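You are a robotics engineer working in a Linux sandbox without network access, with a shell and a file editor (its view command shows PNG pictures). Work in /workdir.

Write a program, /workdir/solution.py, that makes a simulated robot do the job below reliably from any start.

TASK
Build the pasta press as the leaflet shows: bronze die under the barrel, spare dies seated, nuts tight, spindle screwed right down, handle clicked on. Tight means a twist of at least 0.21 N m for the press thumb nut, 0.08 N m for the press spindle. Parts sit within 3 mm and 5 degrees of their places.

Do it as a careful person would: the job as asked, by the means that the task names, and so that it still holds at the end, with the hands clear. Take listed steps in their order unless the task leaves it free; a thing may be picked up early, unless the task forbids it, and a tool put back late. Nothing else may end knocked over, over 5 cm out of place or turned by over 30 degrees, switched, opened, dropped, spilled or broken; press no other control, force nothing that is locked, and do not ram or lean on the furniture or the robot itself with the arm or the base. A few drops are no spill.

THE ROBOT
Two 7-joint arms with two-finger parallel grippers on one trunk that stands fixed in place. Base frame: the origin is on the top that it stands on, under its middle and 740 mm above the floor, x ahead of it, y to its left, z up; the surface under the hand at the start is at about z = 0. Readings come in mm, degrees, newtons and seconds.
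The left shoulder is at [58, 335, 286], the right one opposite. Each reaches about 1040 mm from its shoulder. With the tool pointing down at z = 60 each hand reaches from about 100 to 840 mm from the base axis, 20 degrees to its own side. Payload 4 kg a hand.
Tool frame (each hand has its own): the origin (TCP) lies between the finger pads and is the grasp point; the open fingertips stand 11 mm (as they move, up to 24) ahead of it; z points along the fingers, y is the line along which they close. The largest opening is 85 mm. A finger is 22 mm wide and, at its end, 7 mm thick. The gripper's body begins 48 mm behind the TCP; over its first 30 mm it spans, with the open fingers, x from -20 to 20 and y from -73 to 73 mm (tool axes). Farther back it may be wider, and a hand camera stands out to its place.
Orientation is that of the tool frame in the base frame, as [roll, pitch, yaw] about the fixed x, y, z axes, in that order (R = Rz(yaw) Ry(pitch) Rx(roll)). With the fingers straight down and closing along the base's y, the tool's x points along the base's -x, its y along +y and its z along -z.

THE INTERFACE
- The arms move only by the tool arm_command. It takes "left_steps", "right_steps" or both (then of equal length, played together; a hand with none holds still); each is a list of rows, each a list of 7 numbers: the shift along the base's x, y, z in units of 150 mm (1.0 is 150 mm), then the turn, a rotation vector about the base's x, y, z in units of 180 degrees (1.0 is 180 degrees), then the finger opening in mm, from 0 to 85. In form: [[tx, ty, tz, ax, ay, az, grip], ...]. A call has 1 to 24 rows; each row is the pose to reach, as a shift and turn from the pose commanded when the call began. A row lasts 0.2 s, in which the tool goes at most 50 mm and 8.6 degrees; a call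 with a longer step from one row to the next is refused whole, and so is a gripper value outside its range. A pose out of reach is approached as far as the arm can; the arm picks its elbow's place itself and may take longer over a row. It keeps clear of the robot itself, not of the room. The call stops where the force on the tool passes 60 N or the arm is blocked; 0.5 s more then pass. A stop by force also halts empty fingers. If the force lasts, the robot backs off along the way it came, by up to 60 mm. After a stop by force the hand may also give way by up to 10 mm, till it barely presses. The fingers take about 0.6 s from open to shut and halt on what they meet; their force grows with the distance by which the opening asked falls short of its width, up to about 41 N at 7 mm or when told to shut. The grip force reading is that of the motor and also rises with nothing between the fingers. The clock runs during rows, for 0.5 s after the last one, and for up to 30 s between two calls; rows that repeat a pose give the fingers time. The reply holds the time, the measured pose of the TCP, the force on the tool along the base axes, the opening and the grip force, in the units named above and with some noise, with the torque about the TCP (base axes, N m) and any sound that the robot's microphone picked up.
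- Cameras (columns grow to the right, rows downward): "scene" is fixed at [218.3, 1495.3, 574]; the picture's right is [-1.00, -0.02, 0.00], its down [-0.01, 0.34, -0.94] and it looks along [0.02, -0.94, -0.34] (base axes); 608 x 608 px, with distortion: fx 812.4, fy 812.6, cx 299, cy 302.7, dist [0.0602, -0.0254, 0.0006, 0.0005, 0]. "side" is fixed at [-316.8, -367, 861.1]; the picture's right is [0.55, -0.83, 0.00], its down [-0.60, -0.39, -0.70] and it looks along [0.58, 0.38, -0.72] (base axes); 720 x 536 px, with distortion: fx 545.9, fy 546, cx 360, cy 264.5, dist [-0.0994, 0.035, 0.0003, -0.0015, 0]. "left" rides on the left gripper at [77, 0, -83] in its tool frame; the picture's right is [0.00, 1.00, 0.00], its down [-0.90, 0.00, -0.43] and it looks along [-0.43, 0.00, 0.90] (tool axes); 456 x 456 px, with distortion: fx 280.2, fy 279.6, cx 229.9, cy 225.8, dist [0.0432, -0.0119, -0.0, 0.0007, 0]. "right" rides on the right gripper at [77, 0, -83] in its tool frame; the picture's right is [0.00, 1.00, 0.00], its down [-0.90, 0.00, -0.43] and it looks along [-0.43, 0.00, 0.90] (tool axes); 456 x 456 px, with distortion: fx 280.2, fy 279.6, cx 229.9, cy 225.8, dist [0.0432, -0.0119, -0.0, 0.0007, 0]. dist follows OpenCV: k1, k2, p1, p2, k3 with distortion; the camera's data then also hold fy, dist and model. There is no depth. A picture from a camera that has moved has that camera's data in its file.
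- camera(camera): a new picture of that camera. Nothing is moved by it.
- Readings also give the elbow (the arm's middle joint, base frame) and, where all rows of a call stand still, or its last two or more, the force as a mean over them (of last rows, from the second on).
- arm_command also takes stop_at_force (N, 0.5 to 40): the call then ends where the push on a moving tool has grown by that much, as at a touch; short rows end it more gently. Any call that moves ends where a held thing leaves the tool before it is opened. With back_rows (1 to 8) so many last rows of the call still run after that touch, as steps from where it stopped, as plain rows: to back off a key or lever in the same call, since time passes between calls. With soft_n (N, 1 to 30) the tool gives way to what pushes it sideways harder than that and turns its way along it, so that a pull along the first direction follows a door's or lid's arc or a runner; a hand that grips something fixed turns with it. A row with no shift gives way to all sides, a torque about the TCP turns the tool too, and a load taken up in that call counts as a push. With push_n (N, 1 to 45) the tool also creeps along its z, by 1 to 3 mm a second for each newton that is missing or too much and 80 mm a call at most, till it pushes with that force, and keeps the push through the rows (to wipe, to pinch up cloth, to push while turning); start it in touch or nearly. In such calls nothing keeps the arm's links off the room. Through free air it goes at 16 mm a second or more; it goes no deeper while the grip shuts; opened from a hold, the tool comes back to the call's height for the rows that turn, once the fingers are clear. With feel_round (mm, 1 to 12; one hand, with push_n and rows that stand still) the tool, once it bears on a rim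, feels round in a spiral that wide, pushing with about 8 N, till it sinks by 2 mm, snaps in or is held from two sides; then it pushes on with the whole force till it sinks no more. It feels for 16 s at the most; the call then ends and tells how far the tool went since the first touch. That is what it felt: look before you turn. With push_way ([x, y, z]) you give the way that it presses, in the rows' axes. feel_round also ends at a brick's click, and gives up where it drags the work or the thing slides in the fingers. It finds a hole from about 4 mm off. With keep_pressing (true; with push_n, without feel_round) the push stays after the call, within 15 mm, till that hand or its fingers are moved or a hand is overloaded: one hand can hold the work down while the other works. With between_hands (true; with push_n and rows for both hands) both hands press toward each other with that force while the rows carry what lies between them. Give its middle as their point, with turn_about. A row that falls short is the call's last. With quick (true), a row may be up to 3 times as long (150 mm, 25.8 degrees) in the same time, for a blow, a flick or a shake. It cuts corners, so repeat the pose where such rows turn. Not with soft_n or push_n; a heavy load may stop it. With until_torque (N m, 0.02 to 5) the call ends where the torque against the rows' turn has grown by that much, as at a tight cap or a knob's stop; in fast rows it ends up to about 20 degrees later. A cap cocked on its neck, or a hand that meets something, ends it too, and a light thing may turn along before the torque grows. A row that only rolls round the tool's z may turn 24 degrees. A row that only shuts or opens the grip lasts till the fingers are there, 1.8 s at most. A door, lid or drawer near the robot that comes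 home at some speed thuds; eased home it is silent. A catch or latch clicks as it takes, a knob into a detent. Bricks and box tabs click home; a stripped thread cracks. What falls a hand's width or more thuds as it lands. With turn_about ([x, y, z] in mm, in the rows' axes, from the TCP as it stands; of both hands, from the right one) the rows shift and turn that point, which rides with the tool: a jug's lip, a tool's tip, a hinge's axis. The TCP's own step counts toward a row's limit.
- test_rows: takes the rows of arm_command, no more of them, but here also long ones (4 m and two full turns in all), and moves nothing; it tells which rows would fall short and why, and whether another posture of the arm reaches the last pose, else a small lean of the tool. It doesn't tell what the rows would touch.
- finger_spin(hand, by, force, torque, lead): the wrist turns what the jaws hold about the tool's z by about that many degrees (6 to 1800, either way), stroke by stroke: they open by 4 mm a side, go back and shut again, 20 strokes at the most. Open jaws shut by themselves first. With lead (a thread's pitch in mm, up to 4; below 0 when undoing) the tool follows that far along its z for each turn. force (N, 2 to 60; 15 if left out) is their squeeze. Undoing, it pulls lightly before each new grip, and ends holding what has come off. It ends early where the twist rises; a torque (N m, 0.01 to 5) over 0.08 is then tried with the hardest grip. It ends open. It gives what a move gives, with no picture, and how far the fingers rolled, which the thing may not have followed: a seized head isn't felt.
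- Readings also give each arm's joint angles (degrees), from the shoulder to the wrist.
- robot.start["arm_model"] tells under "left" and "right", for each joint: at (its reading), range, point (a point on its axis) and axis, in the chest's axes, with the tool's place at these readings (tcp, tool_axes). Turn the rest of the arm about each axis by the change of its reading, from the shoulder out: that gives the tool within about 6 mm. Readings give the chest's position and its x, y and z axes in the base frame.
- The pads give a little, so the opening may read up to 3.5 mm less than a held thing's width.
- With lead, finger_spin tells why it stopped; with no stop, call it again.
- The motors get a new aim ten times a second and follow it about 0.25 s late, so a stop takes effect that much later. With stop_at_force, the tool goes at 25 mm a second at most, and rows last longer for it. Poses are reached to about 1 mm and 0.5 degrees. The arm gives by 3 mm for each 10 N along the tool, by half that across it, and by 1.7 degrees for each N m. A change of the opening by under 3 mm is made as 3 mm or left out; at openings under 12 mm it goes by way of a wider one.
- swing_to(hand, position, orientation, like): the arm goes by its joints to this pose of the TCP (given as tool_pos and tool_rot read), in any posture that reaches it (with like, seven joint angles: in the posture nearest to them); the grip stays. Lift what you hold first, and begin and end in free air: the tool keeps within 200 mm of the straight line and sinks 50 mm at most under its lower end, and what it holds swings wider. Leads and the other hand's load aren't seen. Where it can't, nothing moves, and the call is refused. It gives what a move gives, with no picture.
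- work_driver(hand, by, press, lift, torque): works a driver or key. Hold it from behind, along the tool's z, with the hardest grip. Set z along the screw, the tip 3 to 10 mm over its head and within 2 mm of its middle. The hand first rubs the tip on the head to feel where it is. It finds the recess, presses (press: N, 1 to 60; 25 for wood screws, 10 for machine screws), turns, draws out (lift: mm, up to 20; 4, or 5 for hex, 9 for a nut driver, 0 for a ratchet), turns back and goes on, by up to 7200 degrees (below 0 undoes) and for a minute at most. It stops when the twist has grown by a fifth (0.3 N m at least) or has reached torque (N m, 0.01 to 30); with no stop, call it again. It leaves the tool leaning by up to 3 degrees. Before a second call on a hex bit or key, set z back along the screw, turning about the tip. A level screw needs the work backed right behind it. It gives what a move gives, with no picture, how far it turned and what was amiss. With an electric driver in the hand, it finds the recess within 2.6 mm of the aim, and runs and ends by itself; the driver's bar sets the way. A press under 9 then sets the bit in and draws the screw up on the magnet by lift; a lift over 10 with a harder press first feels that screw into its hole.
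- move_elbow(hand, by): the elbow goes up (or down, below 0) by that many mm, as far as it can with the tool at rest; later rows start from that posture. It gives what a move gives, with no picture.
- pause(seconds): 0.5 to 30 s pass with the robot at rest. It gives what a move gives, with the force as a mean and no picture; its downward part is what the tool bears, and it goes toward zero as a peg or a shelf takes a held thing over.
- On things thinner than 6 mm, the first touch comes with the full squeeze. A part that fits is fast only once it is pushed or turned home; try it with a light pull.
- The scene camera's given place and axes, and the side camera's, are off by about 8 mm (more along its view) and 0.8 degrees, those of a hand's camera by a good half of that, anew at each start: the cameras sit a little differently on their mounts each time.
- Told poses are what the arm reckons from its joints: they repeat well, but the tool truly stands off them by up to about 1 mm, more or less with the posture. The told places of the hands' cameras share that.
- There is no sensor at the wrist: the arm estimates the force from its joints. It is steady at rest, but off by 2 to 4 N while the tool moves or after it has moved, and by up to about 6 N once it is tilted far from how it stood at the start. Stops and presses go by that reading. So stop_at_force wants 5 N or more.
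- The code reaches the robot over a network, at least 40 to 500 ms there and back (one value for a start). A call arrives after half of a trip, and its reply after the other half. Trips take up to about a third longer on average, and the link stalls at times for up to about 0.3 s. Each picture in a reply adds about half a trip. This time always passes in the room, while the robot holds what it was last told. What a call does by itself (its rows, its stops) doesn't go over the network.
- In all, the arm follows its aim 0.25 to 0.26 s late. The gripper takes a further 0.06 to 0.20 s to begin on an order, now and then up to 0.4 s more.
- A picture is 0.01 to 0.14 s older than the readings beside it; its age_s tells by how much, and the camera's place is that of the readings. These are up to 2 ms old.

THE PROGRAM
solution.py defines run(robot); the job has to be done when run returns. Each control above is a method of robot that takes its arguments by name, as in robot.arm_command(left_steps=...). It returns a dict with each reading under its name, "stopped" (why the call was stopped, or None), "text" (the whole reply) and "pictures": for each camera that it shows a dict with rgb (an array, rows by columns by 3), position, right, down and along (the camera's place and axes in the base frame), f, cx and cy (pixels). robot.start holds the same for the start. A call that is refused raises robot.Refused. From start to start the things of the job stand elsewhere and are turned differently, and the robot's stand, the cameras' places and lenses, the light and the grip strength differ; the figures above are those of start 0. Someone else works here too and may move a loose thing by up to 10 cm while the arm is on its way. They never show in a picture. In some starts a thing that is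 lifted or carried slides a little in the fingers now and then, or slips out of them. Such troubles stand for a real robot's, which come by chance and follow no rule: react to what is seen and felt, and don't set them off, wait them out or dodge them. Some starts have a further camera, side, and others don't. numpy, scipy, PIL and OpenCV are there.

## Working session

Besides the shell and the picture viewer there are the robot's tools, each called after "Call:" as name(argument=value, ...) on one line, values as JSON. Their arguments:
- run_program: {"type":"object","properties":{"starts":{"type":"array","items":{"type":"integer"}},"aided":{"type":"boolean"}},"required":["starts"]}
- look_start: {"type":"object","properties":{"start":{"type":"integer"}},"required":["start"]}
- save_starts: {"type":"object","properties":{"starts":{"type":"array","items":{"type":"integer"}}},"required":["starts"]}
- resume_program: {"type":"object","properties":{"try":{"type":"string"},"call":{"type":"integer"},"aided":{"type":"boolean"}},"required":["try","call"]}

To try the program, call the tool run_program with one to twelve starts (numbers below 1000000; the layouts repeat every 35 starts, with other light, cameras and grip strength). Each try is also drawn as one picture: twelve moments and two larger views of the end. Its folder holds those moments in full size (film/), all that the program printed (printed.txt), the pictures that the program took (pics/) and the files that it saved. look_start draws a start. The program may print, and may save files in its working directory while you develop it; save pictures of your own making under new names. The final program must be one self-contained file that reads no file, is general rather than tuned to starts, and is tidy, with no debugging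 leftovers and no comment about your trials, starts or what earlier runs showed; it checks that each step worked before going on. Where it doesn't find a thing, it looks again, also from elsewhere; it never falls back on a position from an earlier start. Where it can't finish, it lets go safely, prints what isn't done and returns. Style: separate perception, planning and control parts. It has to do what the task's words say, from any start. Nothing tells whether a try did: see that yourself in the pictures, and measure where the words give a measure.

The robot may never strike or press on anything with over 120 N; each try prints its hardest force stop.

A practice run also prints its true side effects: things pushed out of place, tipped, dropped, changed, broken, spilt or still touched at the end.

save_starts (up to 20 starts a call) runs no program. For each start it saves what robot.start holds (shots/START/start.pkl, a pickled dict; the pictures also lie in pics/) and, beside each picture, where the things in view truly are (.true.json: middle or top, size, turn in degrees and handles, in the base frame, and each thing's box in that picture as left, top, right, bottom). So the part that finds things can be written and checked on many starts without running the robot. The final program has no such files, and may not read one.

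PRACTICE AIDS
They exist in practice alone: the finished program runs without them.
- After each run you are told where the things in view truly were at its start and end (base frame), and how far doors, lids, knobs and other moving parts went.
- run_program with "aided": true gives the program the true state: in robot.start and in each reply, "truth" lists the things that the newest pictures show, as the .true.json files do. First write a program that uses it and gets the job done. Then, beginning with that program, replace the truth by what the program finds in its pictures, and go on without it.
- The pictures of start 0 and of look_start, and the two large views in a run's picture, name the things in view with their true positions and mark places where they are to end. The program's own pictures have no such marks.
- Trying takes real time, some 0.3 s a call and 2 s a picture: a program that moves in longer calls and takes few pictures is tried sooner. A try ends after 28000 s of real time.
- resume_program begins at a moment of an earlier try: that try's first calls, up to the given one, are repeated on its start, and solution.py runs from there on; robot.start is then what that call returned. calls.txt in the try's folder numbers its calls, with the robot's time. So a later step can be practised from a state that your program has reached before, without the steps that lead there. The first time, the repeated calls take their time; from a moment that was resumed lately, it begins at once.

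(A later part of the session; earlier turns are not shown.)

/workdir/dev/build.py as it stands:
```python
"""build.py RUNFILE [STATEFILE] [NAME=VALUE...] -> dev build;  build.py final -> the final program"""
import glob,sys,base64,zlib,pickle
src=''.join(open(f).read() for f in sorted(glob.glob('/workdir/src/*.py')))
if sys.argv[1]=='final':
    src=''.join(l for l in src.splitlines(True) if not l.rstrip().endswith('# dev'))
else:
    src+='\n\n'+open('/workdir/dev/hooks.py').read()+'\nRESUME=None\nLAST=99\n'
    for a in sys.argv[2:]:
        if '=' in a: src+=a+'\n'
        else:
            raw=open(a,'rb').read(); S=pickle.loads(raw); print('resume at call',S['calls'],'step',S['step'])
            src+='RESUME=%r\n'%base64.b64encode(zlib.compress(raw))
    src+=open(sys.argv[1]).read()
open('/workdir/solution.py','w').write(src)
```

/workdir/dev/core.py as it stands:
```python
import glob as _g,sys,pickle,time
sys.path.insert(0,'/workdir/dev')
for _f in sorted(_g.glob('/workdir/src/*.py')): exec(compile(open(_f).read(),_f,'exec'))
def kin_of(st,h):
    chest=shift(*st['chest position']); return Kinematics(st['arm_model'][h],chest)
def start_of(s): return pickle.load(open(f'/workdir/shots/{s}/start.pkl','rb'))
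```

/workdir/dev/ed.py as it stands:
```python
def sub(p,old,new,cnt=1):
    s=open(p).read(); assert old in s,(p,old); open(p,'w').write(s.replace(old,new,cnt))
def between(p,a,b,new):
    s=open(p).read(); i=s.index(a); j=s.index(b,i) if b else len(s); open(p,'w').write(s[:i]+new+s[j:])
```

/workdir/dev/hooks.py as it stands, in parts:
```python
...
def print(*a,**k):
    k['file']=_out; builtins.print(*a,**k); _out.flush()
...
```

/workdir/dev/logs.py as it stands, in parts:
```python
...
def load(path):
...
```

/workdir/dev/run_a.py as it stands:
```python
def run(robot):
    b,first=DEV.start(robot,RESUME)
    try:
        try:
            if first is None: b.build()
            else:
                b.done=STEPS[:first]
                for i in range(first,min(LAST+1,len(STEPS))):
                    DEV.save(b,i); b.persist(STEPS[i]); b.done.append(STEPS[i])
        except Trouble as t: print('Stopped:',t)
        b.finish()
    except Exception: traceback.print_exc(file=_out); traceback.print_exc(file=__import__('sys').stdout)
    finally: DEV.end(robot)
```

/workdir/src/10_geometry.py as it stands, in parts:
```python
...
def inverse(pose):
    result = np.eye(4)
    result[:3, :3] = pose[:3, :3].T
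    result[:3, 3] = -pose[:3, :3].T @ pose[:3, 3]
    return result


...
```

```bash
cd /workdir; cut -c1-200 runs/021_start0/dev.txt
```

```text
STEP nut 946.3 call 504
  plan left 34.5 cost 0.0 [ 57.  40.   0.  89.   0.  50. 138.]
    confirm nut 0.73 0.88 [1.4 0.8 0. ] err[-0.5  0.9 -0.5]
    hold 0.69 [0.2 0.5 0. ] bias [-1.3  0.1  1.5] [ 0.   0.6 -0. ] err[-0.5  1.  -0.5]
    held 0.78 of 0.69 [-0.9 -0.4  0.2] [-0.  -0.4 -0. ]  err[1.  0.3 0.3]
    q 0.53 453    press [-0.6  0.3] 0.24 err[-1.3  0.6  0. ] yaw0.1
    insert True above 8.4 [ 1.  -0.6] [3.4 0.2 0.1]
    STOP 530 arm_command stopped in row 2 (left hand): it sank and bears again, or is held from two sides; the commanded pose is now the measured
    TEXT the left tool went since the first touch: [0.1, -0.2, -0.3]
    feel -0.5 [ 1.7 -1.2]
    insert True above -0.5 [ 1.7 -1.3] [ 1.3 -0.7  2.8]
    q 0.5 500    press [0.  0.1] 0.02 err[-1.3  0.7  0. ] yaw0.1
    fitted nut 0.5 87 [ 1.  -0.6] 0.02 err[0.  0.4 0. ] 0.9845676422119141
  fasten left 170 14.9 [ 30. -19.   0. 124.   0.  75. -42.]
    q 0.53 466    press [0.  0.2] 0.13 err[-1.3  0.9  0. ] yaw0.2
    fitted nut 0.54 86 [-0. -0.] 0.04 err[-0.   0.5  0. ] 0.9926389455795288
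    feel top 7.4
    STOP 588 finger_spin the twist at the wrist rose to the torque asked for
    tight at -0.1 t 1196.5
    feel top -0.1
STEP nut 1206.2 call 594
  plan left 35.4 cost 0.0 [ 60.  28.  -0. 114.   0.  37.  -0.]
    confirm nut 0.78 0.89 [ 0.5 -0.9  0. ] err[-0.3  0.9 -0.5]
    hold 0.8 [0.1 0.6 0. ] bias [-0.5  0.   0.7] [ 0.   0.1 -0. ] err[-1.   0.3 -0.5] tilt1
    held 0.68 of 0.8 [-0.1 -0.2  0.4] [ 0.  -0.3  0. ]  err[-0.9 -0.5 -0.6]
    q 0.52 500    press [-0.2 -0.3] -0.17 err[-1.6  0.6  0. ] yaw0.1
    insert True above -0.5 [ 0.7 -1.3] [ 1.3 -2.3  1.1]
    q 0.39 698 wider 0.39    press [ 0.  -0.2] 0.02 err[-1.5  0.4  0. ] yaw0.2
    fitted nut 0.57 34 [ 0.1 -1.1] 0.47 err[-0.5  0.8  0. ] 0.9910555481910706
  fasten left 170 16.2 [ 10.  -1.  -0. 111.   0.  70. -22.]
    q 0.24 690 wider 0.22nut: the press is not where it was
   recover left [343.3 276.8 291.4] 50.2 t 1251.3 call 626
    q 0.29 1903 wider 0.25    press [-0.8 -0.5] -0.06 err[-2.3 -0.   0. ] yaw0.5
    found [] lacks []
  fasten left 170 16.1 [ 10.  -1.  -0. 111.   0.  70.  -7.]
    q 0.18 589 wider 0.16nut: the press is not where it was
   recover left [343.7 277.6 291.4] 50.2 t 1282.7 call 642
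    q 0.18 2207 wider 0.15    found [] lacks []
  fasten left 170 16.1 [ 10.  -1.  -0. 111.   0.  70.  -7.]
    q 0.2 597 wider 0.15nut: the press is not where it was
   recover left [343.7 278.  291.7] 50.2 t 1320.2 call 658
    q 0.19 2209 wider 0.19    found [] lacks []
  fasten left 170 16.1 [ 10.  -1.  -0. 111.   0.  70.  -7.]
    q 0.19 594 wider 0.19nut: the press is not where it was
   recover left [344.  278.1 292.1] 50.2 t 1357.8 call 674
    q 0.19 2219 wider 0.18    found [] lacks []
  fasten left 170 16.1 [ 10.  -1.  -0. 111.   0.  70.  -7.]
    q 0.2 595 wider 0.13nut: the press is not where it was
   recover left [344.2 278.3 291.9] 50.2 t 1395.2 call 690
    q 0.19 2231 wider 0.17    found [] lacks []
  fasten left 170 16.1 [ 10.  -1.  -0. 111.   0.  70.  -7.]
    q 0.19 593 wider 0.17nut: the press is not where it was
   recover left [344.2 278.3 291.2] 50.2 t 1432.1 call 706
    q 0.19 2237 wider 0.17    found [] lacks []
  fasten left 170 16.1 [ 10.  -1.  -0. 111.   0.  70.  -7.]
    q 0.19 593 wider 0.18nut: the press is not where it was
Stopped: the nut could not be fitted
Not done: nut, spindle, handle
```

```bash
cd /workdir && python3 - <<'E'
import pickle,numpy as np
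L=pickle.load(open('runs/021_start0/log.pkl','rb'))
print([float('%.1g'%(np.linalg.det([p for p in e['parts'] if p[0]=='base'][0][1])-1)) for e in L['log']][:16])
exec(open('dev/ed.py').read())
between('src/10_geometry.py','def inverse(pose):','def carry','''def inverse(pose):
    return np.linalg.inv(pose)


''')
E
cat > /tmp/conv.py <<'E'
exec(open('/workdir/dev/core.py').read())
S=pickle.load(open('/workdir/runs/021_start0/state13.pkl','rb'))
def ortho(P):
    P=P.copy(); P[:3,:3]=Rotation.from_matrix(P[:3,:3]).as_matrix(); return P
S['parts']=[(k,ortho(P),f,r) for k,P,f,r in S['parts']]
pickle.dump(S,open('/tmp/state13.pkl','wb'))
E
python3 /tmp/conv.py && python3 dev/build.py dev/run_a.py /tmp/state13.pkl
```

```text
[0.0001, 0.0001, 0.0001, 0.0004, 0.001, 0.003, 0.003, 0.003, 0.01, 0.03, 0.03, 0.03, 0.03, 0.09, 0.09, 0.09]
resume at call 594 step 13
```

Call:
resume_program(try="021_start0", call=594, aided=true)

```text
start 0: the program ran to its end; ended at 1805 s after 219 calls; force stops 0; side effects: press handle is still touched; picture: runs/022_start0/film.png
truly, at the start (base frame, mm): pasta press base middle [279.0, 235.0, 110.0], turned 12.0 degrees; catch dish middle [452.0, 554.0, 12.0], turned -158.0 degrees; white die middle [172.0, 53.0, 8.0], turned 157.0 degrees; red die middle [276.0, -182.0, 8.0], turned 151.0 degrees; short press column middle [357.0, -165.0, 31.0], turned -69.0 degrees; long press column middle [435.0, -132.0, 60.0], turned -90.0 degrees; short press column middle [501.0, -102.0, 31.0], turned 87.0 degrees; long press column middle [435.0, -187.0, 60.0], turned -90.0 degrees; die plate middle [336.0, 416.0, 6.0], turned -145.0 degrees; bronze die middle [86.0, -101.0, 8.0], turned -117.0 degrees; press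 barrel middle [158.0, 520.0, 32.0], turned 127.0 degrees; press piston middle [630.0, -215.0, 38.0], turned 50.0 degrees; press bridge middle [510.0, 393.0, 11.0], turned -83.0 degrees; press thumb nut middle [254.0, -12.0, 8.0], turned -3.0 degrees; press thumb nut middle [342.0, -101.0, 8.0], turned -179.0 degrees; press spindle middle [435.0, -244.0, 52.0], turned -90.0 degrees
truly, at the end (base frame, mm): pasta press base middle [279.0, 236.0, 110.0], turned 12.0 degrees; catch dish middle [273.0, 261.0, 28.0], turned 12.0 degrees; white die middle [241.0, 185.0, 24.0], turned 123.0 degrees; red die middle [335.0, 206.0, 24.0], turned -32.0 degrees; short press column middle [203.0, 245.0, 47.0], turned 47.0 degrees; long press column middle [344.0, 275.0, 140.0], turned 89.0 degrees; short press column middle [344.0, 275.0, 47.0], turned 85.0 degrees; long press column middle [203.0, 246.0, 140.0], turned -47.0 degrees; die plate middle [273.0, 260.0, 84.0], turned -168.0 degrees; press barrel middle [273.0, 261.0, 122.0], turned 49.0 degrees; press piston middle [273.0, 262.0, 137.0], turned 107.0 degrees; press bridge middle [274.0, 260.0, 201.0], turned 12.0 degrees; press thumb nut middle [344.0, 275.0, 209.0], turned 47.0 degrees; press thumb nut middle [203.0, 245.0, 209.0], turned 4.0 degrees; press spindle middle [274.0, 260.0, 223.0], turned 88.0 degrees; press handle middle [268.0, 260.0, 325.0], turned 13.0 degrees
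Not done: handle
```

```bash
cd /workdir; cut -c1-200 runs/022_start0/dev.txt
```

```text
STEP nut 1206.6 call 594
  plan left 35.4 cost 0.0 [ 60.  28.   0. 114.   0.  37.  -0.]
    confirm nut 0.77 0.89 [ 0.5 -1.1  0. ] err[-0.2  0.8 -0.5]
    hold 0.82 [ 0.1  0.6 -0. ] bias [-0.6  0.   0.8] [ 0.   0.2 -0. ] err[-0.3  0.6 -0.5]
    held 0.72 of 0.82 [-0.1 -0.2  0.6] [ 0.  -0.2  0. ]  err[-0.5 -0.1 -0.3] tilt1
    q 0.54 631    press [-0.2 -0.5] -0.17 err[-1.5  0.4  0. ] yaw0.0
    insert True above -0.3 [ 0.4 -1.4] [ 3.7  0.3 -0.4]
    q 0.48 832    press [-0.1  0.3] -0.01 err[-1.6  0.7  0. ] yaw0.0
    fitted nut 0.35 86 [ 0.8 -0.6] -0.0 err[-0.6  0.5  0. ] 0.9992923736572266
  fasten left 170 16.4 [ 11.  -1.   0. 111.   0.  70. -23.]
    q 0.5 840    press [-0.2 -0.1] 0.04 err[-1.8  0.6  0. ] yaw0.1
    fitted nut 0.32 87 [ 0.2 -0.1] 0.0 err[-0.6  0.3  0. ] 0.9994707107543945
    feel top 7.3
    STOP 679 finger_spin the twist at the wrist rose to the torque asked for
    tight at -0.3 t 1445.6
    feel top -0.2
STEP spindle 1455.6 call 685
  plan left 35.4 cost 0.0 [ 57.  62.  -0.  31.   0.  88. 138.]
    confirm spindle 0.47 0.77 [-0.4 -0.4  0. ] err[-1.1  1.1 -0. ]
    hold 0.49 [-0.2  0.2 -0. ] bias [-2.2  0.2  1.3] [-0.  -0.9 -0. ] err[-0.9  1.4 -0. ] tilt1
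    held 0.51 of 0.49 [-0.8 -0.  -0.5] [ 0.  -0.2 -0. ]  err[ 0.1 -0.3  0.3] tilt1
    q 0.57 728    press [-0.1  0.6] 0.13 err[-1.9  1.2  0. ] yaw0.2
    fitted bridge 0.56 132 [ 0.3 -0.7] -0.47 err[-1.7  0.4  0. ] yaw-0.8 0.5574840307235718
    insert True above 0.3 [ 1.7 -0.3] [ 3.1 -0.4 -2.1]
    q 0.56 886    press [ 0.2 -0. ] -0.04 err[-1.7  1.2  0. ] yaw0.1
    fitted spindle 0.61 121 [ 1.  -0.3] 0.0 err[-0.5  0.   0.4] 0.8538559079170227
  fasten left 170 17.4 [ 18. -12.   0. 110.   0.  82.   0.]
    q 0.59 882    press [ 0.1 -0. ] 0.01 err[-1.6  1.1  0. ] yaw0.1
    fitted spindle 0.64 118 [ 0.  -0.1] -0.0 err[-0.5 -0.   0.4] 0.8785218596458435
    feel top 20.1
    STOP 772 finger_spin the twist at the wrist rose to the torque asked for
    tight at 0.2 t 1746.7
    feel top 0.1
STEP handle 1760.6 call 781
  plan left 37.2 cost 0.0 [ 28.  35.  -0.  99.   0.  46. 108.]
    confirm handle 0.41 0.76 [ 0.5 -0.7  0. ] 
    hold 0.37 [-0.1  0.2 -0. ] bias [ 1.9 -0.  -2.9] [ 0.  -0.6 -0.1] 
    held 0.49 of 0.37 [ 3.9 -0.2 -3.4] [ 0.  -1.7 -0.4] SLID 
    held 0.35 of 0.37 [ 2.7 -0.5 -4.4] [-0.  -2.1  0.4] SLID 
    held 0.39 of 0.37 [ 1.1  0.1 -1.5] [-0.   0.5  0.1] SLID 
handle: the handle keeps sliding in the fingers
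   recover left [264.5 259.1 338.6] 27.7 t 1804.9 call 813
handle: there is no free spot for the handle
   recover left [264.5 259.1 338.6] 27.7 t 1804.9 call 813
handle: there is no free spot for the handle
   recover left [264.5 259.1 338.6] 27.7 t 1804.9 call 813
handle: there is no free spot for the handle
   recover left [264.5 259.1 338.6] 27.7 t 1804.9 call 813
handle: there is no free spot for the handle
   recover left [264.5 259.1 338.6] 27.7 t 1804.9 call 813
handle: there is no free spot for the handle
   recover left [264.5 259.1 338.6] 27.7 t 1804.9 call 813
handle: there is no free spot for the handle
Stopped: the handle could not be fitted
The left hand is not put away: there is no free spot for the handle
Not done: handle
```

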